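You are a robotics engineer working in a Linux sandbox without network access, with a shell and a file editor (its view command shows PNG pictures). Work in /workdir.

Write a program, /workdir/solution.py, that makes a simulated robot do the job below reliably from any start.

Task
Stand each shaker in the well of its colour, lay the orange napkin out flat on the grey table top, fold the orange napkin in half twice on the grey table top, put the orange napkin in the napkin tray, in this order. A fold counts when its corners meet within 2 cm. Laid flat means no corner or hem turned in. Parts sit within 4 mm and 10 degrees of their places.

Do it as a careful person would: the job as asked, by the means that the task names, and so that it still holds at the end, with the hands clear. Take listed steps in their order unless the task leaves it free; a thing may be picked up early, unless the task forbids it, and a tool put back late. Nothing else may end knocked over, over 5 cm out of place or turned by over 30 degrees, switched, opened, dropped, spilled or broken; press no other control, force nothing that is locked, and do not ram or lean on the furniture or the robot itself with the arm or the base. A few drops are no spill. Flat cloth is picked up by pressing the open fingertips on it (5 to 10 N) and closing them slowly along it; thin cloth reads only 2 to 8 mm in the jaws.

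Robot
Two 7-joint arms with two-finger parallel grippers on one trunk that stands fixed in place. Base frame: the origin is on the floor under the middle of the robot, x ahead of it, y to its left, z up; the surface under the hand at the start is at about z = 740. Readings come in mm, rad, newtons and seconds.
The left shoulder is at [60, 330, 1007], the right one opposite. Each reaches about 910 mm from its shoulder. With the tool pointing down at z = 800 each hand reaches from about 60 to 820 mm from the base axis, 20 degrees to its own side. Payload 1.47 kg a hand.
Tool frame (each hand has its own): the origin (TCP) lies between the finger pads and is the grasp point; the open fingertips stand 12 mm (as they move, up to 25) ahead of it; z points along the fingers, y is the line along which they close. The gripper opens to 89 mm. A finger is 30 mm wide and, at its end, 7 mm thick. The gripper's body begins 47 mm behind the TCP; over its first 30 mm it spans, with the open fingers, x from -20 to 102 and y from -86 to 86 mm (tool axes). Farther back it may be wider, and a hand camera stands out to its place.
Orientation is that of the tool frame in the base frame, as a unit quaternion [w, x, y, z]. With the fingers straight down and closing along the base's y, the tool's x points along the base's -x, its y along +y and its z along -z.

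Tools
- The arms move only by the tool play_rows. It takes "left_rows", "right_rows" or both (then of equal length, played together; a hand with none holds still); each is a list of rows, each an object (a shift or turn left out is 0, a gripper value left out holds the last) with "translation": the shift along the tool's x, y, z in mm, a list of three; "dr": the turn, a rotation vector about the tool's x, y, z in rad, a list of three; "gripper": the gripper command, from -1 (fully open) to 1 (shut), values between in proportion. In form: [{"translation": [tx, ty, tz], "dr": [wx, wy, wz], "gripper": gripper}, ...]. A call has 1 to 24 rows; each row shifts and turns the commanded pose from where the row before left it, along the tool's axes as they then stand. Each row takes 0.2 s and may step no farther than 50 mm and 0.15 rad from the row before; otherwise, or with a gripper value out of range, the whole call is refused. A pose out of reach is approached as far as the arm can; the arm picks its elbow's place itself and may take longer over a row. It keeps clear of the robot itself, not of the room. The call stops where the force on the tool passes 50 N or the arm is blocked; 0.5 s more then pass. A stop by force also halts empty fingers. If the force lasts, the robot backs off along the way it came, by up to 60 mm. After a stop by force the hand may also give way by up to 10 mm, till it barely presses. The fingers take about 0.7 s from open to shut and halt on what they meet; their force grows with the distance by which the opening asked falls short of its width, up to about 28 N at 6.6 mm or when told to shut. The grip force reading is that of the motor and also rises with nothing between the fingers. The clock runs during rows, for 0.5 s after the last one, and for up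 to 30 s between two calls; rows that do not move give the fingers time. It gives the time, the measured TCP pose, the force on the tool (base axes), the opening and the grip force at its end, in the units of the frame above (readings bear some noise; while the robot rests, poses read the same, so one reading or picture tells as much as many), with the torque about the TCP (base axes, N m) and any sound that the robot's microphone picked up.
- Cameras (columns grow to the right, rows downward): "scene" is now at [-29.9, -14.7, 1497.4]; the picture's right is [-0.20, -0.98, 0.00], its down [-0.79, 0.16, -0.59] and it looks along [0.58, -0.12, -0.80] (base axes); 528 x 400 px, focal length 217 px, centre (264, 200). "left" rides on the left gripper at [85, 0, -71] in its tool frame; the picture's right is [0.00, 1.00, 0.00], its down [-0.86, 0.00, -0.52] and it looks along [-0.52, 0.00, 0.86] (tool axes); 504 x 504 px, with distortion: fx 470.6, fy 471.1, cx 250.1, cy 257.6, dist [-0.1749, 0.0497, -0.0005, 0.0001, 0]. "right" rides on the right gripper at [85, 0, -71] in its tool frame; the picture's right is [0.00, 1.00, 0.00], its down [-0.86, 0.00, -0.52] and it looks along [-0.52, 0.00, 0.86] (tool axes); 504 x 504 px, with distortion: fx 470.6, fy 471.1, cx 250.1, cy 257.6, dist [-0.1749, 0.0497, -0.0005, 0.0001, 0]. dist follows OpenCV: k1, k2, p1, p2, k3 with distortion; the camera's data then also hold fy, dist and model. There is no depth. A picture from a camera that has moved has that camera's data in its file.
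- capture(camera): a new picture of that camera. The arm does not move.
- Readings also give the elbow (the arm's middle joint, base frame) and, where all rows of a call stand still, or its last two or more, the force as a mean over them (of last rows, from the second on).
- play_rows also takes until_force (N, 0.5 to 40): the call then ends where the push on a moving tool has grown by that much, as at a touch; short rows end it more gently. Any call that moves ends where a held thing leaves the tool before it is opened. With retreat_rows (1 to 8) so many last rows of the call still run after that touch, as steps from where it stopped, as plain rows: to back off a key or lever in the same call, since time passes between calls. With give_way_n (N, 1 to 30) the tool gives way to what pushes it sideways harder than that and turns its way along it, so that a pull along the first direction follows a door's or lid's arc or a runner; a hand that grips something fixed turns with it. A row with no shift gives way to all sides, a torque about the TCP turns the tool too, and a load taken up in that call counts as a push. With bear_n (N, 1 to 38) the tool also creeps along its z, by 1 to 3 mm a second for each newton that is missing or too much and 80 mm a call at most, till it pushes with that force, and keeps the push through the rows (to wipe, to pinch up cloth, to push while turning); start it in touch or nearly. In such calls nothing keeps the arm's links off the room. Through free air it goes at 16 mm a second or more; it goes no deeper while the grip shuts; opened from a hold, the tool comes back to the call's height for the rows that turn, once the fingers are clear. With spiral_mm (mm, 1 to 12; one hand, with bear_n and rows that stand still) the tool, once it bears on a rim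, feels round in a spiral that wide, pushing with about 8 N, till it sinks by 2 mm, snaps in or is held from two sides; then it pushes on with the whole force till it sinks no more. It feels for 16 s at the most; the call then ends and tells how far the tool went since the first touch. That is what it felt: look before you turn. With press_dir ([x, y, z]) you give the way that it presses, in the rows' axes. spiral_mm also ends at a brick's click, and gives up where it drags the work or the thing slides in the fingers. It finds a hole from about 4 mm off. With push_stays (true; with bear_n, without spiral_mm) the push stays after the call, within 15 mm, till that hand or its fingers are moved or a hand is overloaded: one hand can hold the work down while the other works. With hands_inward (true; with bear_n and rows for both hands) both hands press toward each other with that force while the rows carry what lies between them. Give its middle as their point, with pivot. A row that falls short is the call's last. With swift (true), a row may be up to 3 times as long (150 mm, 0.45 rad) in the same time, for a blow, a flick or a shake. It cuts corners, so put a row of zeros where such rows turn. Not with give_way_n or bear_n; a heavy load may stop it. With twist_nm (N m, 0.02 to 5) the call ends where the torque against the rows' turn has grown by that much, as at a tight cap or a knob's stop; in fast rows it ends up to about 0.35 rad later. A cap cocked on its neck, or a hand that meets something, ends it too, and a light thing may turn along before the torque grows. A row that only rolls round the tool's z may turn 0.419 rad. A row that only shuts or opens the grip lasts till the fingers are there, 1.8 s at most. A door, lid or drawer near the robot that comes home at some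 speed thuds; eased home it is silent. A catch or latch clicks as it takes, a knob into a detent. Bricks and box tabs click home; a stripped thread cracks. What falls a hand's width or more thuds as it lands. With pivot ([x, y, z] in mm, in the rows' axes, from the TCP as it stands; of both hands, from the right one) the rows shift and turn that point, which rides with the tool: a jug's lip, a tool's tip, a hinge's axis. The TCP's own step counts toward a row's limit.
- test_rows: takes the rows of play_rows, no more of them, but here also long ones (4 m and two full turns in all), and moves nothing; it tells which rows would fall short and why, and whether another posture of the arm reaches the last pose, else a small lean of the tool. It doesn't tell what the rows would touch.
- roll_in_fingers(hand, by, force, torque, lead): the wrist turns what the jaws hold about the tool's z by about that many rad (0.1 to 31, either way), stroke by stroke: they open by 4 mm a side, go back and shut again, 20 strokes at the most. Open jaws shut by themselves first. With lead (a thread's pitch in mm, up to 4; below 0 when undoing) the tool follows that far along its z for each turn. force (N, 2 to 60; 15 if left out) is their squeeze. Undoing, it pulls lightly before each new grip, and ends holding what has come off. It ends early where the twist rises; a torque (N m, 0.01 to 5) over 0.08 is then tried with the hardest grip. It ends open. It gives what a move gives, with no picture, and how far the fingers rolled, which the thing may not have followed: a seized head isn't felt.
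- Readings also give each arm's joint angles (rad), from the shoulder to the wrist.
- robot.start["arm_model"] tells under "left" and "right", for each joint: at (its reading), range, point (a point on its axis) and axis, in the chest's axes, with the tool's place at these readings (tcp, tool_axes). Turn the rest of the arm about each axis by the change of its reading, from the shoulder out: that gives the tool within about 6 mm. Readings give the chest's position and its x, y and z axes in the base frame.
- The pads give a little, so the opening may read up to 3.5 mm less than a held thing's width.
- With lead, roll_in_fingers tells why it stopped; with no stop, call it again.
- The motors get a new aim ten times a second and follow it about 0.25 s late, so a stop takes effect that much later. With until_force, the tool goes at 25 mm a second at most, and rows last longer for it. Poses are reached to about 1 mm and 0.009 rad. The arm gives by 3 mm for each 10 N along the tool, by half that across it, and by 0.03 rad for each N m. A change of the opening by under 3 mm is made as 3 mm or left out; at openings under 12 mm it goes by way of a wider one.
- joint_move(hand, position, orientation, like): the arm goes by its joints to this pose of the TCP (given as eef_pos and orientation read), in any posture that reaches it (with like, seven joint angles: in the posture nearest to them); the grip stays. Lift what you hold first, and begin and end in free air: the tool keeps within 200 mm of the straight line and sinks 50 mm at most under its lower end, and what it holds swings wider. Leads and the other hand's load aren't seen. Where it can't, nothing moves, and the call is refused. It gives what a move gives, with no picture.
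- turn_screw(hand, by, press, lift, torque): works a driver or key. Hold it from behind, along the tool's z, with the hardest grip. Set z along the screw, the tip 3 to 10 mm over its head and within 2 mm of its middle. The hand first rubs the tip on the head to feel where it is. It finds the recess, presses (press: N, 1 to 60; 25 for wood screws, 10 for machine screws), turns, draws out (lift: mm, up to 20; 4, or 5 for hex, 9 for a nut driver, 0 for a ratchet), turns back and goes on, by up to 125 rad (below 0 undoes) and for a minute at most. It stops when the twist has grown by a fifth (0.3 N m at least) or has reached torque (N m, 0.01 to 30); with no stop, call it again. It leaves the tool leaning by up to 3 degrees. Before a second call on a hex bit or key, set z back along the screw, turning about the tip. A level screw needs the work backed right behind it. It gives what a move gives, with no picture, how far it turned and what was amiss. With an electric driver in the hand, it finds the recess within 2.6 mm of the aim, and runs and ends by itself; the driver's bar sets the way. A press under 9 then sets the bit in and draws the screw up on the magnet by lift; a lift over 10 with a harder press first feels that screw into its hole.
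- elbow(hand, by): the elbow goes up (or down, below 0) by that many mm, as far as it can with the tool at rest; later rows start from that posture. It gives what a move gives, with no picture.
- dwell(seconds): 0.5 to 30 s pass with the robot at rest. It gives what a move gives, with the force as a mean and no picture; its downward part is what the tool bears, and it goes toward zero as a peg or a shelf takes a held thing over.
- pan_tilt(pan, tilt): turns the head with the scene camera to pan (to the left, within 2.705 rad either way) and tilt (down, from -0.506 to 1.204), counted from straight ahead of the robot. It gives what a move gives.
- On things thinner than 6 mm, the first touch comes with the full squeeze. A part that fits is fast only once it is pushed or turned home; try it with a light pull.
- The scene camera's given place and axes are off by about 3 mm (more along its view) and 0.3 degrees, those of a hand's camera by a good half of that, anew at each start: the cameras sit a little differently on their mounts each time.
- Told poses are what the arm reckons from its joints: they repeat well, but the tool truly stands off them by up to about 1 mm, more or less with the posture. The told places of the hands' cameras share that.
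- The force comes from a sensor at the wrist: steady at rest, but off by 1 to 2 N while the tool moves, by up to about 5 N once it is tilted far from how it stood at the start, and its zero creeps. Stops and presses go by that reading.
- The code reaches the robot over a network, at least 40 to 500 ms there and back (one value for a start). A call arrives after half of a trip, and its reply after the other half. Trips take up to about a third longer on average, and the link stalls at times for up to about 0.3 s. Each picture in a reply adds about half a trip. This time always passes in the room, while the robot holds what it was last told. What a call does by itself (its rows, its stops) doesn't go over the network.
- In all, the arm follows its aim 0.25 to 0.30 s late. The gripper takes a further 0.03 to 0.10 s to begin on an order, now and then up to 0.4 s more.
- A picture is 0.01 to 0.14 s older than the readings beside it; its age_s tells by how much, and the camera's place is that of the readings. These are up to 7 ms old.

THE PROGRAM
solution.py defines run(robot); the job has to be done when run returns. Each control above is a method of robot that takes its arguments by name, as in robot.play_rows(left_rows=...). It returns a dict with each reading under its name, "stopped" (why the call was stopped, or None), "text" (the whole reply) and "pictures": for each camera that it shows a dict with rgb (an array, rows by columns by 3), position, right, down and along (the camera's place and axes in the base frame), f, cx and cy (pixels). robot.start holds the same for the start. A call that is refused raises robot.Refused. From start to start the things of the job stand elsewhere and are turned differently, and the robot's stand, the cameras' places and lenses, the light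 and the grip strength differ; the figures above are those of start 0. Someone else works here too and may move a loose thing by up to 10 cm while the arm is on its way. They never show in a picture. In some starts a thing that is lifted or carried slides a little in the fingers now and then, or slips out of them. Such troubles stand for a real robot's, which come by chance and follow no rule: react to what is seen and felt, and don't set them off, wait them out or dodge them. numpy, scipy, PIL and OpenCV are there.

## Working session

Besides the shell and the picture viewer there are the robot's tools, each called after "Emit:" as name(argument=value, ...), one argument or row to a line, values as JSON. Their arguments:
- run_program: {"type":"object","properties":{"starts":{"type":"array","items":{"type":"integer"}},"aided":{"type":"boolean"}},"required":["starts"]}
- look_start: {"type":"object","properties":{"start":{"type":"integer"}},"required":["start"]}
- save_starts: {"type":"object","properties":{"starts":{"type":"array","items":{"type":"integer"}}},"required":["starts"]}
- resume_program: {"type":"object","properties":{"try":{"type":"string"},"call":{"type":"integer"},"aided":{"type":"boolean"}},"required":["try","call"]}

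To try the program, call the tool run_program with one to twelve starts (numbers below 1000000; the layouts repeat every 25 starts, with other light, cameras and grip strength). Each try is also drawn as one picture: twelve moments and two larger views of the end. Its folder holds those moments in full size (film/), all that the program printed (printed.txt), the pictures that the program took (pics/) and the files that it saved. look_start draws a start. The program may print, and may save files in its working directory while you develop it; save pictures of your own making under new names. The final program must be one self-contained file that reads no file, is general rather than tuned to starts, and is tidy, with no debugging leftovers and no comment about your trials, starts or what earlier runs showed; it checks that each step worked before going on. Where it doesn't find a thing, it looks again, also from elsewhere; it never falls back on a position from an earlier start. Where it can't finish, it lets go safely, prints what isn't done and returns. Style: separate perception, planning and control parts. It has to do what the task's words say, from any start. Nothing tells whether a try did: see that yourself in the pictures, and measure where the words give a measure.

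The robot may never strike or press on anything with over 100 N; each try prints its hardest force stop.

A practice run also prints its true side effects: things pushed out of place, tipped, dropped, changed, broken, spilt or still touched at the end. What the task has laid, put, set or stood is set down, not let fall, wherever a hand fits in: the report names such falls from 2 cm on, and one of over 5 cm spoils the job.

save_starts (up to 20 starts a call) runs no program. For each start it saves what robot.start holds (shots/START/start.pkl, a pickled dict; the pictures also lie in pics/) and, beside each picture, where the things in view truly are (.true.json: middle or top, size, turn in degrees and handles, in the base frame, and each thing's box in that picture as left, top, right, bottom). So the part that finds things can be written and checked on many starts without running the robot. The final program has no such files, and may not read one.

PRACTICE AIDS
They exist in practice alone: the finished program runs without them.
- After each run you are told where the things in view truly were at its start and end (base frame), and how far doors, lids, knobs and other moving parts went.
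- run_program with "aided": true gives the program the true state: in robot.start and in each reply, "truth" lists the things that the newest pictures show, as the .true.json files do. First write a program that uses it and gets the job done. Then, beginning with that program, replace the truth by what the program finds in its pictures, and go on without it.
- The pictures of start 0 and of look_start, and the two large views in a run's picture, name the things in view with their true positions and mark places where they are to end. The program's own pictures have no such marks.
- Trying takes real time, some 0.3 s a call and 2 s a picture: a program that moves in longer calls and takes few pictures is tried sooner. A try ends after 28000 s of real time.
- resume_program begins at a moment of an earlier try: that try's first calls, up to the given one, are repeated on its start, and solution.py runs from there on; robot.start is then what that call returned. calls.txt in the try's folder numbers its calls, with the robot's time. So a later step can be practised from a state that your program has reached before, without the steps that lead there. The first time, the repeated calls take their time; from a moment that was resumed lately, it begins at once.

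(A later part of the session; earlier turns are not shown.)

```bash
cd /workdir; cat src/e_clothplan.py
```

```text
# ---- napkin ------------------------------------------------------------------------------------------

TIP_PINCHES = {"all layers": (-6.0, 40.0), "deeper": (-6.0, 48.0), "top layer": (10.0, 56.0)}   # both fingers' way in from the tip
SMOOTH_DEPTH = 66.0                 # a corner is smoothed outward from this far in
FOLD_INSET = 17.0                   # a pinch on the first fold's line lies this far from the hem
FOLD_GAP = 40.0
FOLD_HANG = 122.0                   # the length by which the halves hang under the fingertips
SWEEP_LEAD = 6.0                    # the outer finger of a sweep starts this far beyond the cloth
HEM_DEPTH = 46.0                    # and the inner one stands this far inside
CORNER_DEPTHS = (27.0, 31.0, 35.0, 40.0)    # in turn; the deeper a pinch on the closed corner, the more it draws the top layer
LAYER = 0.85                        # the cloth's thickness under a fingertip
FLIP_RISE = ((-0.88, 0.42, 0.0), (-0.5, 0.8, 0.0), (0.05, 0.95, 0.0), (0.6, 0.62, -0.25))
FLIP_FALL = ((0.92, 0.35, 0.25), (1.11, 0.0, 0.5))   # place and height in radii about the fold's line, and the lean
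TRAY_WAY = ((255, 20), (235, 42), (110, 45), (50, 32), (10, 16), (0, 12))   # distance before the end, fingertips' height


def is_neat(napkin, folds):
    """Whether the napkin lies as the smooth rectangle that so many folds give."""
    lengths, gaps = np.sort(napkin.quad.lengths), napkin.corner_gaps()
    if folds == 0:
        return lengths[0] > 0.96 * NAPKIN_SIDE and gaps.max() < 7.0 and napkin.raggedness() < 8.0
    wanted = NAPKIN_SIDE * np.array([0.5, 0.5, 1 / folds, 1 / folds])
    return (np.abs(lengths - wanted).max() < 11.0 and gaps.max() < 14.0 and napkin.raggedness() < 12.0
            and napkin.rumpling() < (600.0, 3500.0)[folds - 1])


def untidy_corners(napkin):
    """The corners of a nearly flat napkin at which a stroke may help."""
    quad, gaps = napkin.quad, napkin.corner_gaps()
    if quad.lengths.min() < 0.9 * NAPKIN_SIDE or napkin.spread < 0.9 or gaps.max() > 32.0:
        return []
    short = quad.lengths < 0.965 * NAPKIN_SIDE
    dents = [np.abs(napkin.depths()[np.linalg.norm(napkin.outline - corner, axis=1) < 80.0]).max() for corner in quad.corners]
    return list(np.flatnonzero((gaps > 5.0) | (np.array(dents) > 6.5) | short | np.roll(short, 1)))


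def is_in_tray(world, napkin):
    return world.tray.distance(napkin.outline).max() < -TRAY_WALL


def laying_way(length, drag):
    """The fingertips' way, as (distance before the end, height), that lays hanging cloth down with its hem trailing.

    The hem meets the table at a shallow angle and is dragged on, so that it cannot tuck under.
    """
    run = np.array([0.0, 0.33, 0.6, 0.79, 0.93, 1.0]) * length + np.array([0.0, 0.65, 0.85, 0.93, 1.0, 1.0]) * drag
    heights = np.array([1.0, 0.87, 0.65, 0.43, 0.2, 0.0]) * length
    return [(run[-1] + 38.0, length + 15.0), *zip(run[-1] - run, heights)]


@dataclass
class Stroke:
    """Pressed on the cloth, the fingers' middle slides from start to end while their opening changes."""
    start: np.ndarray
    end: np.ndarray
    yaw: float
    gaps: tuple
    lean: tuple = (0.0, 0.0)    # of the tool's back end, as a vector of the plan

    @property
    def frame(self):
        return leaned(tool_frame(self.yaw), self.lean, norm(self.lean))

    def reverse(self):
        return replace(self, start=self.end, end=self.start, gaps=self.gaps[::-1])


def edge_pinch(edge, outward, yaw, depths, layers, drawing=False):
    """A pinch between two depths inside an edge; the outer finger comes to the inner, or both move if it is drawing.

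    An outer finger that starts beyond the edge runs on the table and pushes all layers before it.
    """
    gap, middle = depths[1] - depths[0], edge - np.mean(depths) * outward
    lean = (layers * LAYER / gap if depths[0] < 0 else 0.0) * outward
    return Stroke(middle, middle if drawing else edge - depths[1] * outward, yaw, (gap, 0.0), lean)


def smoothing_stroke(corner, outward, yaw):
    """The inner finger holds the cloth down while the outer one strokes it to the corner."""
    inner, gaps = corner - SMOOTH_DEPTH * outward, (16.0, SMOOTH_DEPTH + 4.0)
    return Stroke(inner + gaps[0] / 2 * outward, inner + gaps[1] / 2 * outward, yaw, gaps, -0.005 * outward)


def reaching_pose(hand, xy, height, frame):
    """A fingertip pose, leaned toward the shoulder as far as the arm's reach asks for."""
    for lean in np.arange(0.0, 0.7, 0.04):
        pose = fingertip_pose(xy, height, leaned(frame, SHOULDERS[hand][:2] - xy, lean))
        if reach_margin(hand, *pose) > 18.0:
            break
    return pose


def pinch_cost(world, hand, point, yaw):
    position, frame = fingertip_pose(point, world.floor(point), tool_frame(yaw))
    room = max(SURVEY_GRID.read(world.bare, point), -world.tray.distance(point))
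    if abs(wrap(yaw - outward_yaw(hand, point))) > 2.6 or room < 6.0:
        return math.inf
    return pose_cost(world, hand, position, frame, 46.0, (), 100.0) + max(0.0, 24.0 - room) / 2.0


def best_pinch(world, point, direction):
    """The hand and the yaw for a pinch here that closes along this direction: (cost, hand, yaw)."""
    yaws = {hand: closing_yaw(direction, outward_yaw(hand, point)) for hand in HANDS}
    return min((pinch_cost(world, hand, point, yaw) - SIDES[hand] * point[1] / 200.0, hand, yaw)
               for hand, yaw in yaws.items())


def room_for(world, centres, yaw, low, high):
    """How far a rectangle (from low to high in its own axes) lies inside the bare table, for each centre."""
    patch = Grid(low, high, (high[1] - low[1]) / 14).xy.reshape(-1, 2)
    offsets = patch @ np.array([heading(yaw), left_of(heading(yaw))])
    return SURVEY_GRID.read(world.bare, np.asarray(centres)[..., None, :] + offsets).min(-1)


def plan_work_area(world):
    """The bare place within easy reach of both hands on which the napkin is spread."""
    centres = Grid((330, -300), (600, 300), 8.0).xy.reshape(-1, 2)
    half = NAPKIN_SIDE / 2
    options = []
    for yaw in np.radians(np.arange(-30, 31, 10)):
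        room = room_for(world, centres, yaw, (-half, -half), (half + 45, half))
        costs = np.linalg.norm(centres - (400, 0), axis=1) / 12 + 20 * abs(yaw) - np.minimum(room, 36.0)
        options.append((costs.min(), room[costs.argmin()], yaw, centres[costs.argmin()]))
    _, room, yaw, centre = min(options, key=lambda option: option[0])
    if room < -15.0:
        raise Trouble("there is no room on the table to spread the napkin")
    return Slab(centre, float(yaw), (NAPKIN_SIDE, NAPKIN_SIDE), TABLE_Z)


def corner_point(corner):
    return corner.tip - np.mean(TIP_PINCHES["all layers"]) * corner.outward


@dataclass
class Spread:
    """How the hands hang the napkin from two corners; the first hand in corners grips first."""
    corners: dict
    yaws: dict              # of each hand as it pinches
    laid_yaws: dict         # and as it lays the cloth down
    lead: float             # +1: the held hem ends as the far one; -1: as the near one


def laid_outward(area, hand, lead):
    """The direction in which a hand's corner points once the napkin lies in the work area."""
    return unit(area.point(lead, SIDES[hand]) - area.centre)


def aside_pose(point, frame, other):
    """The pose in which a hand that has pinched here leaves room for a pinch at the other point."""
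    away, span = unit(point - other), norm(point - other)
    lean = np.interp(span, (150.0, 260.0), (0.55, 0.0))
    return fingertip_pose(point + np.clip(118.0 - span, 0.0, 40.0) * away, 10.0, leaned(frame, away, lean))


def hands_apart(points, yaws):
    """The room between the first hand, shut and moved aside, and the second, open and upright."""
    first, second = points
    poses = ((aside_pose(points[first], tool_frame(yaws[first]), points[second]), 0.0),
             (fingertip_pose(points[second], 0.0, tool_frame(yaws[second])), 44.0))
    clouds = [position + gripper_points(gap) @ frame.T for (position, frame), gap in poses]
    return float(KDTree(clouds[0]).query(clouds[1])[0].min())


def spread_options(world, corners, lead):
    """The ways in which these hands can take these corners, each with its cost."""
    area = world.work_area
    points = {hand: corner_point(corner) for hand, corner in corners.items()}
    points = dict(sorted(points.items(), key=lambda item: -norm(item[1] - SHOULDERS[item[0]][:2])))
    turn = wrap(area.yaw + math.pi / 2 - azimuth(points["left"] - points["right"]))
    if abs(turn) > 1.95:
        return
    twists = {hand: wrap(azimuth(laid_outward(area, hand, lead)) - azimuth(corners[hand].outward) - turn) for hand in HANDS}
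    for flips in product((0.0, math.pi), repeat=2):
        laid = {hand: closing_yaw(laid_outward(area, hand, lead), flip) for hand, flip in zip(HANDS, flips)}
        yaws = {hand: laid[hand] - turn - twists[hand] for hand in HANDS}
        cost = 1.0 * turn ** 2 + 0.6 * lead + 0.5 * sum(twist ** 2 for twist in twists.values())
        for hand in HANDS:
            swings = (wrap(laid[hand] - outward_yaw(hand, area.centre)), wrap(yaws[hand] - outward_yaw(hand, points[hand])))
            cost += 0.15 * pinch_cost(world, hand, points[hand], yaws[hand]) + 0.15 * wrap(laid[hand]) ** 2
            if abs(swings[0]) > 2.6 or abs(swings[0] - turn - twists[hand] - swings[1]) > math.pi:
                cost = math.inf
        if cost < math.inf:
            room = hands_apart(points, yaws)
            if room > 12.0:
                yield cost + 20.0 / room, Spread({hand: corners[hand] for hand in points}, yaws, laid, lead)


def plan_spread(world, napkin):
    """The best two neighbouring corners to hang the napkin from, or None."""
    corners = [corner for corner in napkin.corners if corner.quality > 0.3]
    best_cost, best = 12.0, None
    for first, second in permutations(corners, 2):
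        along = [(corner.along - first.along) % len(napkin.outline) / NAPKIN_SIDE for corner in corners]
        hem = (second.along - first.along) % len(napkin.outline) / NAPKIN_SIDE
        if not 110.0 < norm(second.tip - first.tip) < NAPKIN_SIDE + 12 or hem > 1.25:
            continue
        doubt = 10.0 * max(0.0, hem - 1.05) + sum(3.0 * c.quality ** 4 for c, at in zip(corners, along) if 0 < at < hem)
        doubt += sum(3.0 * (1 - c.quality) + max(0.0, 45.0 - c.bared) / 12.0 for c in (first, second))
        doubt += world.chance.uniform(0.0, min(world.hangs, 2))
        if napkin.spread > 0.7:
            doubt += napkin.waviness(first, second) / 3.0 + max(0.0, 0.98 - hem) * 20.0
        for lead, taken in ((-1.0, {"left": first, "right": second}), (1.0, {"left": second, "right": first})):
            for cost, spread in spread_options(world, taken, lead):
                if cost + doubt < best_cost:
                    best_cost, best = cost + doubt, spread
    return best


@dataclass
class Fold:
    """The hands pinch the line of a fold, lift it and lay it down ahead of the two trailing halves."""
    pinches: dict
    lead: np.ndarray        # the side of the line on which the lower half lies, before it is lifted
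    end: np.ndarray         # where the line's middle is laid down
    turn: float             # by which it turns on the way
    lean: float             # of the tools along their way, at its end


def plan_first_fold(world, quad):
    """Both hands take the ends of the line across the flat napkin, and lay it down away from the robot; or None."""
    area = world.work_area
    quad = quad.facing(-heading(area.yaw))
    a, b, c, d = quad.corners
    ends = {"left": (a + d) / 2, "right": (b + c) / 2}
    across = unit(ends["left"] - ends["right"])
    points = {hand: end - SIDES[hand] * FOLD_INSET * across for hand, end in ends.items()}
    pinches = {hand: Stroke(point, point, azimuth(SIDES[hand] * across), (FOLD_GAP, 0.0)) for hand, point in points.items()}
    if any(pinch_cost(world, hand, pinch.start, pinch.yaw) == math.inf for hand, pinch in pinches.items()):
        return None
    lead = -left_of(across)
    return Fold(pinches, lead, area.point(55.0), wrap(area.yaw - azimuth(lead)), 0.6)


@dataclass
class Flip:
    """One hand takes one end of the folded strip and turns it over onto the other."""
    hand: str
    pinch: Stroke
    strip: Quad             # its side 0 is the end that is taken

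    @property
    def ahead(self):
        return unit(self.strip.sides[1] - self.strip.sides[3])

    @property
    def radius(self):
        return (self.strip.centre - self.pinch.end) @ self.ahead + 4.0

    def pose(self, place, height, lean):
        return reaching_pose(self.hand, self.strip.centre + place * self.radius * self.ahead, max(height * self.radius, 14.0),
                             leaned(tool_frame(self.pinch.yaw), self.ahead, lean))

    def correction(self, shift):
        """How to move the landing for a seen shift of the other end; sideways, the slanted view is off by a few mm."""
        sideways = shift @ left_of(self.ahead)
        return at_height(shift - np.clip(sideways, -6.0, 6.0) * left_of(self.ahead), 0.0)

    def leaving(self):
        """Poses and openings by which the lower finger stays while the upper lets the hem spring open, and strokes it down."""
        landing, frame = self.pose(*FLIP_FALL[-1])
        upward = frame[:, 1] * np.sign(frame[2, 1])
        way = [(3.0 * k, k, 11.0 * k) for k in range(1, 6)] + [(66.0, 10.0, 55.0), (76.0, 46.0, 55.0)]
        return [(landing + at_height(on * self.ahead, rise) + gap / 2 * upward + (tip_length(0.0) - tip_length(gap)) * frame[:, 2], frame, gap)
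                for on, rise, gap in way]


def plan_second_fold(world, quad):
    """The flip that leaves the new crease toward the tray, else the other; or None."""
    along = unit(quad.sides[np.argmax(quad.lengths)])
    for outward in sorted((along, -along), key=lambda way: way @ (quad.centre - world.tray.centre)):
        strip = quad.facing(outward)
        outward, edge = unit(strip.sides[3] - strip.sides[1]), strip.corners[:2].mean(0)
        for hand in sorted(HANDS, key=lambda hand: -SIDES[hand] * strip.centre[1]):
            pinch = edge_pinch(edge, outward, closing_yaw(outward, outward_yaw(hand, strip.centre)), (-SWEEP_LEAD, HEM_DEPTH), 2)
            if all(pinch_cost(world, hand, point, pinch.yaw) < math.inf for point in (pinch.start, 2 * strip.centre - pinch.start)):
                return Flip(hand, pinch, strip)
    return None


def plan_tray_move(world, napkin):
    """The hand, its pinch on the closed corner, and its ways from there before the tray and over the rim; or None.

    All layers hang together at that corner alone, so it leads, along the tray's diagonal.
    """
    tray, quad = world.tray, napkin.quad
    outward = max(map(quad.diagonal, range(4)), key=lambda way: way @ world.closed)
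    reach = ((napkin.outline - quad.centre) @ outward).max()
    ahead = heading(azimuth(outward) + wrap(tray.yaw + math.pi / 4 - azimuth(outward), math.pi / 2))
    middles, left = [quad.centre], (tray.centre - quad.centre) @ ahead
    if tray.distance(quad.centre) > 0:
        def room(run):
            way = np.vstack([np.linspace(end, tray.centre - run * ahead, 8) for end in (quad.centre, tray.centre - TRAY_WAY[0][0] * ahead)])
            return min(SURVEY_GRID.read(world.bare, way).min(), 100.0) + run / 100
        left = max(np.arange(TRAY_WAY[0][0], max(left, TRAY_WAY[0][0]) + 1, 10.0), key=room)
        middles.append(tray.centre - left * ahead)
    for hand in sorted(HANDS, key=lambda hand: -SIDES[hand] * (quad.centre + tray.centre)[1]):
        yaw = closing_yaw(outward, outward_yaw(hand, tray.centre))
        depth = CORNER_DEPTHS[min(world.misses, len(CORNER_DEPTHS) - 1)]
        pinch = edge_pinch(quad.centre + reach * outward, outward, yaw, (-SWEEP_LEAD, depth), 4)
        if pinch_cost(world, hand, pinch.start, pinch.yaw) < math.inf:
            frame, lead = tool_frame(closing_yaw(ahead, pinch.yaw)), (norm(pinch.end - quad.centre) + 6.0) * ahead
            before_tray = [fingertip_pose(pinch.end, 16.0, tool_frame(pinch.yaw))]
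            before_tray += [reaching_pose(hand, middle + lead, 16.0, frame) for middle in middles[1:]]
            over_rim = [reaching_pose(hand, tray.centre - before * ahead + lead, height, frame)
                        for before, height in TRAY_WAY if before < max(left, 1.0)]
            return hand, pinch, (before_tray, over_rim)
    return None


def plan_draw(world, napkin):
    """A hand, a tip of the napkin by which it can draw it out, and the yaw of its pinch; or None."""
    tips = list(napkin.corners)
    for along in range(0, len(napkin.outline), 30):
        tangent = unit(napkin.outline[(along + 15) % len(napkin.outline)] - napkin.outline[along - 15])
        tips.append(Corner(napkin.outline[along], -left_of(tangent), -1.0, along, 0.0))
    options = []
    for tip in tips:
        cost, hand, yaw = best_pinch(world, corner_point(tip), tip.outward)
        cost = 0.2 * cost - 2.0 * tip.quality - min(tip.bared, 45.0) / 45.0 - norm(tip.tip - napkin.centre) / 150.0
        cost += 2.0 * tip.outward @ world.closed if world.folds else 0.0
        options.append((cost + world.chance.uniform(0.0, 1.0), hand, tip, yaw))
    cost, *draw = min(options, key=lambda option: option[0])
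    return draw if cost < math.inf else None
```

```bash
cd /workdir; cat src/h_cloth.py
```

```text
# ---- napkin ------------------------------------------------------------------------------------------

ROUNDS = 16


def look_down(arms, xy, height=500.0, yaw=0.0):
    """A picture from above this place, by the hand on its side."""
    hand = "left" if xy[1] > 0 else "right"
    place = at_height(xy - 0.1 * height * heading(yaw), TABLE_Z + height)
    arms.travel({hand: camera_pose(place, yaw), other_hand(hand): REST[other_hand(hand)]}, FULL_GAP)
    return arms.look(hand)


def locate_tray(arms, world):
    if tray := find_tray([look_down(arms, world.tray.centre)], world.table):
        world.tray = tray
    else:
        survey(arms, world)


def view_napkin(arms, world, yaw=0.0):
    """A top view of the whole napkin; where it isn't in view, it is looked for again."""
    for height in (500.0, 530.0, 560.0, 560.0):
        z = TABLE_Z + world.floor(world.napkin) + 1.5 + 2.5 * world.folds
        try:
            napkin = Napkin(look_down(arms, world.napkin, height, yaw), Grid.around(world.napkin, 290, 1.0), z)
        except Trouble:
            survey(arms, world)
            continue
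        world.napkin = napkin.outline.min(0) / 2 + napkin.outline.max(0) / 2
        if not napkin.cut_off:
            return napkin
    raise Trouble("the napkin is not wholly in view")


def measure_napkin(arms, world):
    """A top view of the napkin, and its quad free of the camera's error."""
    yaws = (-0.9, 0.9)
    centre, views = world.napkin, []
    for yaw in yaws:
        world.napkin = centre
        views.append(view_napkin(arms, world, yaw=yaw))
    if norm(views[0].centre - views[1].centre) > 9.0:
        raise Trouble("the napkin has been moved")
    return views[1], without_camera_error([view.quad for view in views], yaws)


def take_corner(arms, world, napkin, hand, corner, yaw, drawing=False):
    """Pinch one layer at a corner, after a close look at it. Returns how far in from the tip it is held."""
    kind = "top layer" if world.folds else "all layers"
    for _ in range(3):
        arms.hover({hand: edge_pinch(corner.tip, corner.outward, yaw, TIP_PINCHES[kind], 1)})
        close = Napkin(arms.look(hand), Grid.around(corner.tip, 90, 0.7), napkin.z)
        seen = [c for c in close.corners if norm(c.tip - corner.tip) < 45 and c.outward @ corner.outward > 0.7]
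        corner = max(seen, key=lambda c: c.quality - norm(c.tip - corner.tip) / 100, default=corner)
        if np.linalg.norm(close.outline - corner.tip, axis=1).min() > 12.0:
            raise Trouble("the napkin's corner is not where it lay")
        pinch = edge_pinch(corner.tip, corner.outward, closing_yaw(corner.outward, yaw), TIP_PINCHES[kind], 1, drawing)
        if pinch_cost(world, hand, pinch.start, pinch.yaw) == math.inf:
            raise Trouble("the napkin's corner cannot be taken where it now lies")
        arms.touch_down({hand: pinch}, world.floor(pinch.start))
        arms.rub({hand: pinch}, 8.0)
        if arms.holds_cloth(hand, 1.3):
            arms.lift(8.0, hand)
            return TIP_PINCHES[kind][1]
        arms.rub({hand: pinch.reverse()}, 4.0)
        kind = "deeper"
    raise Trouble(f"the {hand} hand gets no hold on the napkin's corner")


def hem_poses(middle, yaw, span, height, yaws):
    """Both hands' poses at the ends of a held hem that lies square to this yaw."""
    return {hand: reaching_pose(hand, middle + SIDES[hand] * span / 2 * left_of(heading(yaw)), height, tool_frame(yaws[hand]))
            for hand in HANDS}


def pull_taut(arms, middle, yaw, span, yaws):
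    """Part the hands by steps till the hem between them is taut. Returns the span at which it is just straight."""
    def tension():
        arms.move({hand: [Step(*pose), Step(rows=3)] for hand, pose in hem_poses(middle, yaw, span, 330.0, yaws).items()})
        return (arms.force("right") - arms.force("left"))[:2] @ left_of(heading(yaw)) / 2

    slack = tension()
    while span < NAPKIN_SIDE - 10 and all(map(arms.holds_cloth, HANDS)):
        span += 10.0
        pull = tension() - slack
        if pull > 1.2:
            return span - 2.0 - 1.5 * pull
    return span


def hang_and_lay(arms, world, napkin, plan):
    """Take two corners, let the napkin hang from them and draw it down onto the work area."""
    area = world.work_area
    first, second = plan.corners
    arms.make_way(second, plan.corners[first].tip)
    depths = {first: take_corner(arms, world, napkin, first, plan.corners[first], plan.yaws[first])}
    arms.carry_cloth([{first: aside_pose(arms.fingertips(first)[:2], arms.pose(first)[1], corner_point(plan.corners[second]))}], 25.0)
    depths[second] = take_corner(arms, world, napkin, second, plan.corners[second], plan.yaws[second], drawing=True)
    tips = {hand: arms.fingertips(hand)[:2] for hand in HANDS}
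    away, aside = unit(tips[first] - tips[second]), arms.pose(first)[1]

    span = np.clip(norm(tips[first] - tips[second]), 180.0, 200.0)
    apart = np.clip(span - norm(tips[first] - tips[second]), 0.0, 40.0)
    start, start_yaw = (tips[first] + tips[second]) / 2, azimuth(tips["left"] - tips["right"]) - math.pi / 2
    hang = area.point(-plan.lead * 40.0)
    way = [{first: fingertip_pose(tips[first] + 0.75 * apart * away, 40.0, aside),
            second: fingertip_pose(tips[second] - 0.25 * apart * away, 40.0, arms.pose(second)[1])}]
    for share, height in ((0.33, 170.0), (0.66, 280.0), (1.0, 330.0)):
        yaws = {hand: plan.yaws[hand] + share * (plan.laid_yaws[hand] - plan.yaws[hand]) for hand in HANDS}
        way.append(hem_poses(start + share * (hang - start), start_yaw + share * wrap(area.yaw - start_yaw), span, height, yaws))
    arms.carry_cloth(way, 30.0)
    span = pull_taut(arms, hang, area.yaw, span, plan.laid_yaws)

    length = 0.5 * span + 115.0
    way = [hem_poses(area.point(plan.lead * (length - 122.0 - before)), area.yaw, span, max(height, 4.0), plan.laid_yaws)
           for before, height in laying_way(length, 65.0)]
    arms.carry_cloth(way[:1], 25.0)
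    arms.carry_cloth(way[1:], 20.0)
    for hand in HANDS:
        arms.feel_down(hand, TABLE_Z + 15.0, 3.0)
    gap = max(depths.values()) + 8.0
    arms.rub({hand: Stroke(np.zeros(2), (gap / 2 + 2.0) * laid_outward(area, hand, plan.lead), plan.laid_yaws[hand], (0.0, gap))
              for hand in HANDS}, 6.0)
    arms.lift(30.0, *HANDS)
    world.napkin = area.centre


def smooth_corner(arms, world, napkin, k):
    """Stroke a corner of the nearly flat napkin outward."""
    corner, outward = napkin.quad.corners[k], napkin.quad.diagonal(k)
    cost, hand, yaw = best_pinch(world, corner - SMOOTH_DEPTH / 2 * outward, outward)
    if cost == math.inf:
        raise Trouble("a corner of the napkin is out of reach")
    stroke = {hand: smoothing_stroke(corner, outward, yaw)}
    arms.make_way(other_hand(hand), corner)
    arms.hover(stroke)
    if not napkin.is_unmoved(arms.look(hand)):
        raise Trouble("the napkin has been moved")
    arms.touch_down(stroke)
    arms.rub(stroke, 6.0)
    arms.lift(25.0, hand)


def trail_out(arms, world, hand):
    """Lay the napkin that hangs from one hand across the work area, so that it trails behind the hand."""
    area = world.work_area
    ahead = unit(area.point(-0.6, SIDES[hand]) - area.centre)
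    frame = tool_frame(closing_yaw(ahead, arms.yaw(hand)))
    way = [reaching_pose(hand, area.centre + (160.0 - before) * ahead, max(height, 5.0), frame)
           for before, height in laying_way(330.0, 20.0)]
    arms.move({hand: [Step(*reaching_pose(hand, arms.fingertips(hand)[:2], 330.0, arms.pose(hand)[1]))]}, pace=30.0)
    arms.move({hand: [Step(*pose) for pose in way]}, pace=24.0)
    world.napkin = area.centre


def draw_out(arms, world, napkin):
    """Lift the napkin by one tip and trail it across the work area, which bares other corners."""
    plan = plan_draw(world, napkin)
    if plan is None:
        raise Trouble("the napkin lies where no hand can take it")
    hand, tip, yaw = plan
    arms.make_way(other_hand(hand), min(tip.tip, world.work_area.point(0.0, -SIDES[hand] * 150.0), key=lambda xy: SIDES[hand] * xy[1]))
    take_corner(arms, world, napkin, hand, tip, yaw)
    world.folds = world.hangs = 0
    trail_out(arms, world, hand)
    let_go(arms, world)


def let_go(arms, world):
    """Lay down whatever the hands still hold, and open them."""
    empty = [hand for hand in HANDS if not arms.holds_cloth(hand)]
    holding = [hand for hand in HANDS if hand not in empty]
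    if empty:
        arms.set_gap(48.0, *empty)
        arms.lift(40.0, *empty)
    if len(holding) == 1 and arms.fingertips(holding[0])[2] > TABLE_Z + 35.0:
        arms.make_way(empty[0], world.work_area.point(0.0, SIDES[empty[0]] * 150.0))
        trail_out(arms, world, holding[0])
    if holding:
        arms.move({hand: [Step(arms.position(hand) - max(arms.fingertips(hand)[2] - TABLE_Z - 10.0, 0.0) * UP)] for hand in holding}, pace=20.0)
        arms.set_gap(48.0, *holding)
        arms.lift(40.0, *holding)


def flatten(arms, world, napkin):
    """One step toward a flat napkin: smooth it, hang it from two corners or, where that gets nowhere, draw it out."""
    if world.smoothings < 3 and (corners := untidy_corners(napkin)):
        world.smoothings += 1
        for k in corners:
            smooth_corner(arms, world, napkin, k)
        return
    world.smoothings = 0
    if world.hangs < (4 if napkin.spread > 0.7 else 2) and (plan := plan_spread(world, napkin)):
        world.hangs += 1
        hang_and_lay(arms, world, napkin, plan)
    else:
        world.hangs = 0
        draw_out(arms, world, napkin)


def make_fold(arms, world, napkin, fold):
    """Make the first fold."""
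    middle = np.mean([pinch.start for pinch in fold.pinches.values()], axis=0)
    arms.hover(fold.pinches)
    if not napkin.is_unmoved(arms.look("left")):
        raise Trouble("the napkin has been moved")
    arms.touch_down(fold.pinches)
    arms.rub(fold.pinches, 8.0)
    if not all(map(arms.holds_cloth, HANDS)):
        arms.rub({hand: pinch.reverse() for hand, pinch in fold.pinches.items()}, 4.0)
        raise Trouble("the fingers get no hold on the line of the fold")

    ahead = heading(azimuth(fold.lead) + fold.turn)

    def poses(point, height, turn, lean=0.0):
        spin = turn_matrix(turn * UP)[:2, :2]
        return {hand: reaching_pose(hand, point + spin @ (pinch.start - middle), height, leaned(tool_frame(pinch.yaw + turn), ahead, lean))
                for hand, pinch in fold.pinches.items()}

    way = [poses(fold.end - before * ahead, max(height, 8.0), fold.turn, fold.lean * np.interp(height, (0, 25, 55), (1, 0.67, 0)))
           for before, height in laying_way(FOLD_HANG, 50.0)]
    arms.carry_cloth([poses(middle, FOLD_HANG + 15.0, 0.0), way[0]], 20.0)
    arms.carry_cloth(way[1:], 16.0)
    leaving = [poses(fold.end + beyond * ahead, height, fold.turn, fold.lean) for beyond, height in ((28.0, 22.0), (36.0, 60.0))]
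    arms.move({hand: [Step(gap=18.0), Step(rows=2), *(Step(*waypoint[hand]) for waypoint in leaving)] for hand in HANDS}, pace=10.0)
    world.napkin, world.closed, world.folds, world.hangs = fold.end - 50.0 * ahead, ahead, 1, 0


def sweep_up(arms, world, napkin, hand, pinch, thickness):
    """Take all layers at an edge of the folded napkin; in the jaws they must read this thick."""
    arms.make_way(other_hand(hand), napkin.centre)
    arms.hover({hand: pinch})
    if not napkin.is_unmoved(arms.look(hand)):
        raise Trouble("the napkin has been moved")
    arms.touch_down({hand: pinch}, world.floor(pinch.start))
    arms.rub({hand: pinch}, 9.0)
    world.misses = 0 if arms.holds_cloth(hand, thickness) else world.misses + 1
    if world.misses:
        arms.rub({hand: pinch.reverse()}, 4.0)
        raise Trouble("the fingers do not hold all layers of the napkin")


def flip_over(arms, world, napkin, flip):
    """Make the second fold; before the end is laid down, a look shows where the other end now lies."""
    hand = flip.hand
    sweep_up(arms, world, napkin, hand, flip.pinch, 3.5)
    arms.carry_cloth([{hand: flip.pose(*point)} for point in FLIP_RISE], 14.0)
    arms.move({hand: [Step()]})
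    shift = flip.correction(corner_shift(arms.look(hand), flip.strip, [2, 3], napkin.z))
    arms.carry_cloth([{hand: (position + shift, frame)} for position, frame in (flip.pose(*point) for point in FLIP_FALL)], 14.0)
    arms.move({hand: [Step(position + shift, frame, gap, rows=2) for position, frame, gap in flip.leaving()]}, pace=10.0)
    world.napkin, world.closed, world.folds = flip.strip.centre + NAPKIN_SIDE / 4 * flip.ahead, unit(world.closed - flip.ahead), 2


def put_in_tray(arms, world, napkin, plan):
    """Slide the folded napkin over the tray's rim by its closed corner; lifted clear, it would fall open."""
    hand, pinch, ways = plan
    sweep_up(arms, world, napkin, hand, pinch, 1.3)
    for way in ways:
        arms.carry_cloth([{hand: pose} for pose in way], 16.0)
    arms.move({hand: [Step(gap=24.0), Step(rows=2)]})
    arms.lift(60.0, hand)
    world.napkin = world.tray.centre


def napkin_round(arms, world):
    """Look, and do what is due next for the napkin. Returns whether it lies folded in the tray."""
    if world.folds:
        locate_tray(arms, world)
    napkin = view_napkin(arms, world)
    if not is_neat(napkin, world.folds):
        if world.folds and not is_neat(napkin, 0):
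            draw_out(arms, world, napkin)
        else:
            world.folds = 0
            flatten(arms, world, napkin)
    elif world.folds < 2:
        napkin, quad = measure_napkin(arms, world)
        plan, make = ((plan_first_fold, make_fold), (plan_second_fold, flip_over))[world.folds]
        if fold := plan(world, quad):
            make(arms, world, napkin, fold)
        else:
            draw_out(arms, world, napkin)
    elif is_in_tray(world, napkin):
        return True
    elif plan := plan_tray_move(world, napkin):
        put_in_tray(arms, world, napkin, plan)
    else:
        draw_out(arms, world, napkin)
    return False


def do_napkin(arms, world):
    world.work_area = plan_work_area(world)
    for _ in range(ROUNDS):
        try:
            if napkin_round(arms, world):
                return
        except Trouble as trouble:
            print(f"Trying again: {trouble}")
            let_go(arms, world)
    raise Trouble("the napkin does not get folded and into the tray")
```

```bash
cd /workdir; cat src/f_control.py; cat exp/dbg.py exp/r1.py exp/q.py exp/e64.py build.sh
```

```text
# ======================================================================================================
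# Control
# ======================================================================================================

EASY_POSTURE = [0.0, 0.0, 0.0, 1.8, 0.0, 1.3, 0.0]      # elbow up, wrist in the middle of its range
REST = {"left": camera_pose((400, 400, 1230)), "right": camera_pose((400, -400, 1230))}
TRAVEL_Z = TABLE_Z + 130.0                              # above this the fingers pass over everything


@dataclass
class Step:
    """A waypoint of one hand; what is None stays as it is. It takes at least so many rows."""
    position: np.ndarray = None
    frame: np.ndarray = None
    gap: float = None
    rows: int = 1


class Arms:
    """The robot's hands and cameras, moved in terms of base-frame poses."""

    def __init__(self, robot):
        self.robot = robot
        self.readings = dict(robot.start)
        self.tints = {}

    def _take(self, reply):
        self.readings.update(reply)
        return reply

    def pose(self, hand):
        w, x, y, z = self.readings[hand + "_orientation"]
        return np.array(self.readings[hand + "_eef_pos"], float), Rotation.from_quat([x, y, z, w]).as_matrix()

    def position(self, hand):
        return self.pose(hand)[0]

    def gap(self, hand):
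        return self.readings[hand + "_finger_gap"]

    def force(self, hand):
        return np.array(self.readings[hand + "_contact_force"], float)

    def look(self, camera):
        """A new picture, with the camera's colour cast taken out."""
        data = self._take(self.robot.capture(camera=camera))["pictures"][camera]
        picture = Picture(data, self.pose(camera), self.gap(camera)) if camera in HANDS else Picture(data)
        if camera not in self.tints:
            self.tints[camera] = picture.table_tint().astype(np.float32)
        picture.rgb /= self.tints[camera]
        return picture

    def _rows(self, ways, pace):
        """Rows for each hand's list of steps; the hands reach their n-th steps together."""
        poses = {hand: self.pose(hand) for hand in ways}
        rows = {hand: [] for hand in ways}
        for steps in zip_longest(*ways.values(), fillvalue=Step()):
            legs, count = {}, 1
            for hand, step in zip(ways, steps):
                position, frame = poses[hand]
                shift = np.zeros(3) if step.position is None else step.position - position
                turn = np.zeros(3) if step.frame is None else turn_vector(frame.T @ step.frame)
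                legs[hand] = (frame, shift, turn, step.gap)
                poses[hand] = (position + shift, frame @ turn_matrix(turn))
                count = max(count, step.rows, math.ceil(norm(shift) / pace), math.ceil(norm(turn) / 0.14))
            for hand, (frame, shift, turn, gap) in legs.items():
                for k in range(count):
                    row = {"translation": ((frame @ turn_matrix(turn * k / count)).T @ shift / count).tolist(),
                           "dr": (turn / count).tolist()}
                    if gap is not None:
                        row["gripper"] = float(np.clip(1 - 2 * gap / FULL_GAP, -1, 1))
                    rows[hand].append(row)
        return rows

    def move(self, ways, pace=48.0, **options):
        """Play {hand: [Step, ...]} at up to pace mm a row. Returns why it was stopped, or None."""
        rows = self._rows(ways, pace)
        for first in range(0, len(next(iter(rows.values()))), 24):
            batch = {hand + "_rows": rows[hand][first:first + 24] for hand in rows}
            stopped = self._take(self.robot.play_rows(**batch, **options))["stopped"]
            if stopped:
                return stopped
        return None

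    def is_at(self, hand, position, frame, within=5.0):
        now, axes = self.pose(hand)
        return norm(now - position) < within and norm(turn_vector(axes.T @ frame)) < 0.06

    def can_reach(self, hand, position, frame):
        """Whether the arm gets there from its present posture."""
        now, axes = self.pose(hand)
        row = {"translation": (axes.T @ (position - now)).tolist(), "dr": turn_vector(axes.T @ frame).tolist()}
        return "fall short" not in self.robot.test_rows(**{hand + "_rows": [row]})["text"]

    def swing(self, hand, position, frame):
        """Go by the joints into an easy posture; for free air only."""
        x, y, z, w = Rotation.from_matrix(frame).as_quat()
        try:
            self._take(self.robot.joint_move(hand=hand, position=[float(v) for v in position],
                                             orientation=[float(v) for v in (w, x, y, z)], like=EASY_POSTURE))
        except self.robot.Refused as refusal:
            raise Trouble(f"the {hand} arm cannot get there: {refusal}") from refusal

    def travel(self, goals, gap=None, descent=0.0):
        """Take empty hands to {hand: (position, frame)} over the things on the table, able to descend so far from there."""
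        ways = {}
        for hand, (position, frame) in goals.items():
            now = self.position(hand)
            ways[hand] = [Step(at_height(now, max(now[2], TRAVEL_Z))),
                          Step(at_height(position, max(position[2], TRAVEL_Z)), frame, gap), Step(position)]
        self.move(ways)
        for hand, (position, frame) in goals.items():
            if not self.is_at(hand, position, frame) or descent and not self.can_reach(hand, position - descent * UP, frame):
                now = self.position(hand)
                self.move({hand: [Step(at_height(now, max(now[2], TRAVEL_Z + 60)))]})
                self.swing(hand, at_height(position, max(position[2], TRAVEL_Z + 60)), frame)
                self.move({hand: [Step(position, frame, gap)]})
                if not self.is_at(hand, position, frame):
                    raise Trouble(f"the {hand} hand fell short of {np.round(position)}")

    def rest(self, *hands):
        away = {hand: REST[hand] for hand in hands or HANDS if not self.is_at(hand, *REST[hand])}
        if away:
            self.travel(away, FULL_GAP)

    def settle(self, hand, position, frame):
        """Come to rest at a pose, as exactly as the arm allows."""
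        for _ in range(3):
            self.move({hand: [Step(position, frame), Step(rows=2)]}, pace=25.0)
            if norm(self.position(hand) - position) < 0.35:
                break

    def feel_down(self, hand, z, force):
        """Go down to this height, or till the hand meets something. Returns whether it did."""
        return bool(self.move({hand: [Step(at_height(self.position(hand), z))]}, pace=4.0, until_force=force))

    def set_gap(self, gap, *hands):
        self.move({hand: [Step(gap=gap)] for hand in hands})

    def down_in_tool(self, hand):
        return (self.pose(hand)[1].T @ -UP).tolist()

    def fingertips(self, hand):
        position, frame = self.pose(hand)
        return position + tip_length(self.gap(hand)) * frame[:, 2]

    def yaw(self, hand):
        return azimuth(self.pose(hand)[1][:, 0])

    def make_way(self, hand, xy):
        """Rest this hand well to its side of a place where the other is going to work."""
        position, frame = REST[hand]
        goal = np.array([position[0], SIDES[hand] * max(abs(position[1]), SIDES[hand] * xy[1] + 280.0), position[2]])
        if not self.is_at(hand, goal, frame):
            self.travel({hand: (goal, frame)}, FULL_GAP)

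    def hover(self, strokes):
        """Bring the fingers over their strokes, where their cameras see the cloth below."""
        self.travel({hand: (at_height(stroke.start, TRAVEL_Z), stroke.frame) for hand, stroke in strokes.items()},
                    max(stroke.gaps[0] for stroke in strokes.values()), TRAVEL_Z - TABLE_Z - 20.0)

    def touch_down(self, strokes, floor=0.0):
        """Lower the fingertips onto the cloth where their strokes start."""
        poses = {hand: fingertip_pose(stroke.start, floor + 12.0, stroke.frame) for hand, stroke in strokes.items()}
        self.move({hand: [Step(position + 16 * UP, frame, strokes[hand].gaps[0]), Step(position, rows=2)]
                   for hand, (position, frame) in poses.items()})
        for hand, pose in poses.items():
            if not self.is_at(hand, *pose):
                raise Trouble(f"the {hand} hand does not get down to the cloth")
            self.feel_down(hand, TABLE_Z + 10.0, 3.0)

    def rub(self, strokes, force):
        """Run the strokes slowly, with the fingertips pressed down by this force."""
        count = math.ceil(max(max(abs(s.gaps[1] - s.gaps[0]), norm(s.end - s.start)) for s in strokes.values()) / 6.5)
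        ways = {hand: [Step(rows=4)] for hand in strokes}
        for (hand, stroke), share in product(strokes.items(), np.linspace(0, 1, count + 1)[1:]):
            gap = np.interp(share, (0, 1), stroke.gaps)
            # Opening fingers draw back, so the hand follows them down. A row that only works the grip
            # would last till the fingers stand still, hence the slight rise.
            rise = 0.02 * count * share - max(tip_length(stroke.gaps[0]) - tip_length(gap), 0.0)
            ways[hand].append(Step(self.position(hand) + at_height(share * (stroke.end - stroke.start), rise), gap=gap))
        self.move({hand: way + [Step(rows=4)] for hand, way in ways.items()}, bear_n=force, press_dir=self.down_in_tool(next(iter(strokes))))

    def holds(self, hand, width):
        return abs(self.gap(hand) - width) < 5.0

    def is_gripping(self, hand):
        return self.gap(hand) > 20.0 and self.readings[hand + "_grasp_force"] > 8.0

    def holds_cloth(self, hand, least=0.3):
        return least < self.gap(hand) < 16.0

    def carry_cloth(self, waypoints, pace):
        """Take the cloth through a list of {hand: (position, frame)}; the hands must arrive with it."""
        stopped = self.move({hand: [Step(*waypoint[hand]) for waypoint in waypoints] for hand in waypoints[0]}, pace)
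        for hand, pose in waypoints[-1].items():
            if not self.holds_cloth(hand):
                raise Trouble(f"the napkin has slipped from the {hand} hand")
        for hand, pose in waypoints[-1].items():
            if not self.is_at(hand, *pose, within=14.0):
                raise Trouble(f"the {hand} hand has fallen short with the napkin: {stopped}")

    def lift(self, height, *hands):
        self.move({hand: [Step(self.position(hand) + height * UP)] for hand in hands}, pace=15.0)




import functools, inspect, traceback
_ARMS = [None]
def print(*a):
    with open('log.txt', 'a') as f:
        f.write(('%6.1f ' % _ARMS[0].readings['t'] if _ARMS[0] else '') + ' '.join(str(x) for x in a) + '\n')
def dsave(name, im):
    im = np.asarray(im)
    if im.dtype != np.uint8:
        im = (np.clip(im, 0, 1) * 255).astype(np.uint8)
    if im.ndim == 3:
        im = im[..., ::-1]
    cv2.imwrite(name, im[::-1, ::-1])
np.set_printoptions(suppress=True, precision=1, linewidth=250, legacy='1.25')
def tr(arms, label=''):
    for t in arms.readings.get('truth') or []:
        if t['name'] == 'orange napkin':
            c = np.array(t['own_corners'])
            D = lambda i, j: int(round(norm(c[i] - c[j])))
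            print('   TRUTH', label, c.astype(int).tolist(), t.get('lies_open'), t.get('top_z'), 'sides', [D(k, (k + 1) % 4) for k in range(4)], 'diag', D(0, 2), D(1, 3))
            return c
def st(arms, label):
    print(label, arms.readings.get('stopped'), *[(h[0], arms.position(h), arms.gap(h), arms.force(h)) for h in HANDS])
def draw(n, name, s=1.0):
    im=(np.clip(n.colours,0,1)*255).astype(np.uint8)[::-1,::-1,::-1].copy()
    def px(p):
        c=(np.array(p[:2])-n.grid.low)/n.grid.step
        return int(round((n.grid.shape[1]-1-c[1])*s)),int(round((n.grid.shape[0]-1-c[0])*s))
    for p in n.outline[::4]: cv2.circle(im,px(p),0,(255,255,0),-1)
    for p in n.quad.corners: cv2.circle(im,px(p),2,(255,0,0),-1)
    for c in n.corners:
        cv2.line(im,px(c.tip+4*c.outward),px(c.tip+15*c.outward),(0,255,0) if c.quality>.4 else (0,0,255),1)
        cv2.putText(im,'%d'%(c.quality*100),px(c.tip+22*c.outward+[0,8]),0,0.4,(0,0,0),1)
    r0, c0 = np.array(px(n.outline.max(0) + 45))[::-1].clip(0); r1, c1 = np.array(px(n.outline.min(0) - 45))[::-1]
    im = im[r0:r1, c0:c1].copy()
    cv2.putText(im, name[:-4], (2, 12), 0, 0.45, (255, 0, 0), 1)
    cv2.imwrite(name, im)
_init0 = Arms.__init__
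def _init(self, robot):
    _init0(self, robot); _ARMS[0] = self; self.calls = 0
Arms.__init__ = _init
_take0 = Arms._take
def _take(self, reply):
    self.calls += 1
    s = reply.get('stopped')
    r = _take0(self, reply)
    if s and 'changed by as much' not in s: print('   STOPPED', s[:200])
    if 'short' in reply.get('text', ''): print('   SHORT', [l[:260] for l in reply['text'].split('\n') if 'short' in l])
    return r
Arms._take = _take
_n0 = Napkin.__init__
def _n(self, *a, **k):
    _n0(self, *a, **k)
    name = 'n%04d%s.png' % (_ARMS[0].readings['t'], 'c' if self.grid.step < 1 else '')
    draw(self, name)
    print('  ', name, 'area %.3f' % self.spread, 'cut' if self.cut_off else '', 'len', self.quad.lengths, 'gaps', self.corner_gaps(), 'rag %.1f' % self.raggedness(), 'rum %d' % self.rumpling(), 'mid', self.quad.centre,
          [(c.tip.round().astype(int).tolist(), round(c.quality, 2)) for c in self.corners if c.quality > .25])
    if self.grid.step >= 1: tr(_ARMS[0])
Napkin.__init__ = _n
def _trace(name, result=False):
    f = globals().get(name)
    if f is None: return
    @functools.wraps(f)
    def g(*a, **k):
        if not result: print('>', name, 'call', _ARMS[0].calls, [x for x in a if isinstance(x, (str, int, float))])
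        r = f(*a, **k)
        if result: print('=', name, str(r).replace('\n', '')[:420])
        return r
    globals()[name] = g
for _f in 'stand_shakers bring_home slide_stand stand_up put_aside hang_and_lay take_corner smooth_corner draw_out let_go make_fold flip_over put_in_tray'.split(): _trace(_f)
for _f in 'survey find_tray plan_work_area plan_spread pull_taut without_camera_error corner_shift'.split(): _trace(_f, True)
_rub0 = Arms.rub
def _rub(self, strokes, force):
    _rub0(self, strokes, force)
    print('   rub', *[(h[0], s.gaps, self.position(h), self.gap(h), self.force(h)) for h, s in strokes.items()])
Arms.rub = _rub
_cc0 = Arms.carry_cloth
def _cc(self, waypoints, pace):
    try: _cc0(self, waypoints, pace)
    finally: print('   carry', *[(h[0], self.position(h) - p[0], self.gap(h)) for h, p in waypoints[-1].items()])
Arms.carry_cloth = _cc
import os
RUN = int(os.path.basename(os.getcwd())[:3]) if os.path.basename(os.getcwd())[:3].isdigit() else 0
def snap(arms, hand, label):
    arms.look(hand); print(label, 'gap', arms.gap(hand)); tr(arms, label)
_cc1 = Arms.carry_cloth
def _cc2(self, waypoints, pace):
    _cc1(self, waypoints, pace)
    if SPY and inspect.stack()[1].function in ('put_in_tray',):
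        self.look(list(waypoints[0])[0]); tr(self, 'carried')
Arms.carry_cloth = _cc2
SPY = False
def run(robot):
    arms, world = Arms(robot), World()
    import os
    print(os.getcwd(), os.listdir('.'))
    try:
        if arms.readings['t'] < 1:
            for hand in HANDS:
                arms.swing(hand, *REST[hand])
            stand_shakers(arms, world)
        else:
            survey(arms, world)
        do_napkin(arms, world)
    except Exception as t:
        print('TROUBLE', traceback.format_exc()[-500:])
        arms.look('scene')
        return
    arms.rest()
    print('done')
import os
SPY = False
RUN = int(os.path.basename(os.getcwd())[:3]) if os.path.basename(os.getcwd())[:3].isdigit() else 0
def quick(robot, tray=(590., -370.)):
    arms, world = Arms(robot), World()
    world.table = Table(heading(0.0), 222.0); world.tray = Slab(np.array(tray), 0.0, TRAY_SIZE, TRAY_RIM)
    world.stand = Slab(np.array([673., -102]), -1.59, STAND_SIZE, STAND_TOP)
    world.bare = np.minimum(world.table.margin(SURVEY_GRID.xy), world.tray.distance(SURVEY_GRID.xy))
    world.napkin, world.folds = np.array([400., -108]), 1
    world.work_area = Slab(np.array([410., -108]), 0.0, (273, 273), TABLE_Z)
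    arms.tints = {h: np.ones(3, np.float32) for h in HANDS}
    return arms, world
def snap(arms, hand, label):
    arms.look(hand); print(label, 'gap', arms.gap(hand)); tr(arms, label)
def truth_corner(arms, near):
    for t in arms.readings.get('truth') or []:
        if t['name'] == 'orange napkin':
            c = np.array(t['own_corners'], float)
            return c[np.argmin(np.linalg.norm(c[:, :2] - near, axis=1))]
def run(robot):
    arms, world = quick(robot)
    world.folds = 0
    napkin = view_napkin(arms, world)
    k = int(np.argmax(napkin.quad.corners @ [1, 1]))
    corner, outward = napkin.quad.corners[k], napkin.quad.diagonal(k)
    cost, hand, yaw = best_pinch(world, corner - 25 * outward, outward)
    arms.make_way(other_hand(hand), corner)
    frame = tool_frame(yaw)
    def P(depth, h, lean=0.0): return fingertip_pose(corner - depth * outward, h, leaned(frame, outward, lean))
    s = {hand: Stroke(corner - 20 * outward, corner - 20 * outward, yaw, (40, 0))}
    arms.hover(s)
    arms.move({hand: [Step(*P(20, 30)), Step(*P(20, 4), rows=3), Step(gap=10.0, rows=2), Step(gap=0.0), Step()]})
    snap(arms, hand, 'gripped')
    arc = [(28, 28), (55, 50), (90, 52), (120, 30), (128, 4)]
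    arms.move({hand: [Step(*P(*a)) for a in arc] + [Step(rows=4)]}, pace=14.0)
    snap(arms, hand, 'turned'); st(arms, 'turned')
    arms.move({hand: [Step(*P(*a)) for a in arc[-2::-1][:3]] + [Step(*P(25, 36, 0.3)), Step(*P(2, 24, 0.6))]}, pace=14.0)
    snap(arms, hand, 'back')
    arms.move({hand: [Step(gap=16.0), Step(*P(-25, 30, 0.6)), Step(*P(-25, 70, 0.3))]}, pace=14.0)
    snap(arms, hand, 'released')
    napkin = view_napkin(arms, world)
    k = int(np.argmax(napkin.quad.corners @ [1, 1]))
    corner, outward = napkin.quad.corners[k], napkin.quad.diagonal(k)
    inner = corner - 46 * outward
    def S(g0, g1, lean): return {hand: Stroke(inner + g0 / 2 * outward, inner + g1 / 2 * outward, yaw, (g0, g1), -lean * outward)}
    arms.hover(S(13, 50, 0.02))
    arms.touch_down(S(13, 50, 0.02))
    arms.rub(S(13, 50, 0.02), 8.0)
    arms.lift(30.0, hand)
    snap(arms, hand, 'stroked')
    view_napkin(arms, world)
#!/bin/bash
cd /workdir; cat src/[a-y]_*.py "$@" > solution.py; python3 -m py_compile solution.py; date
```

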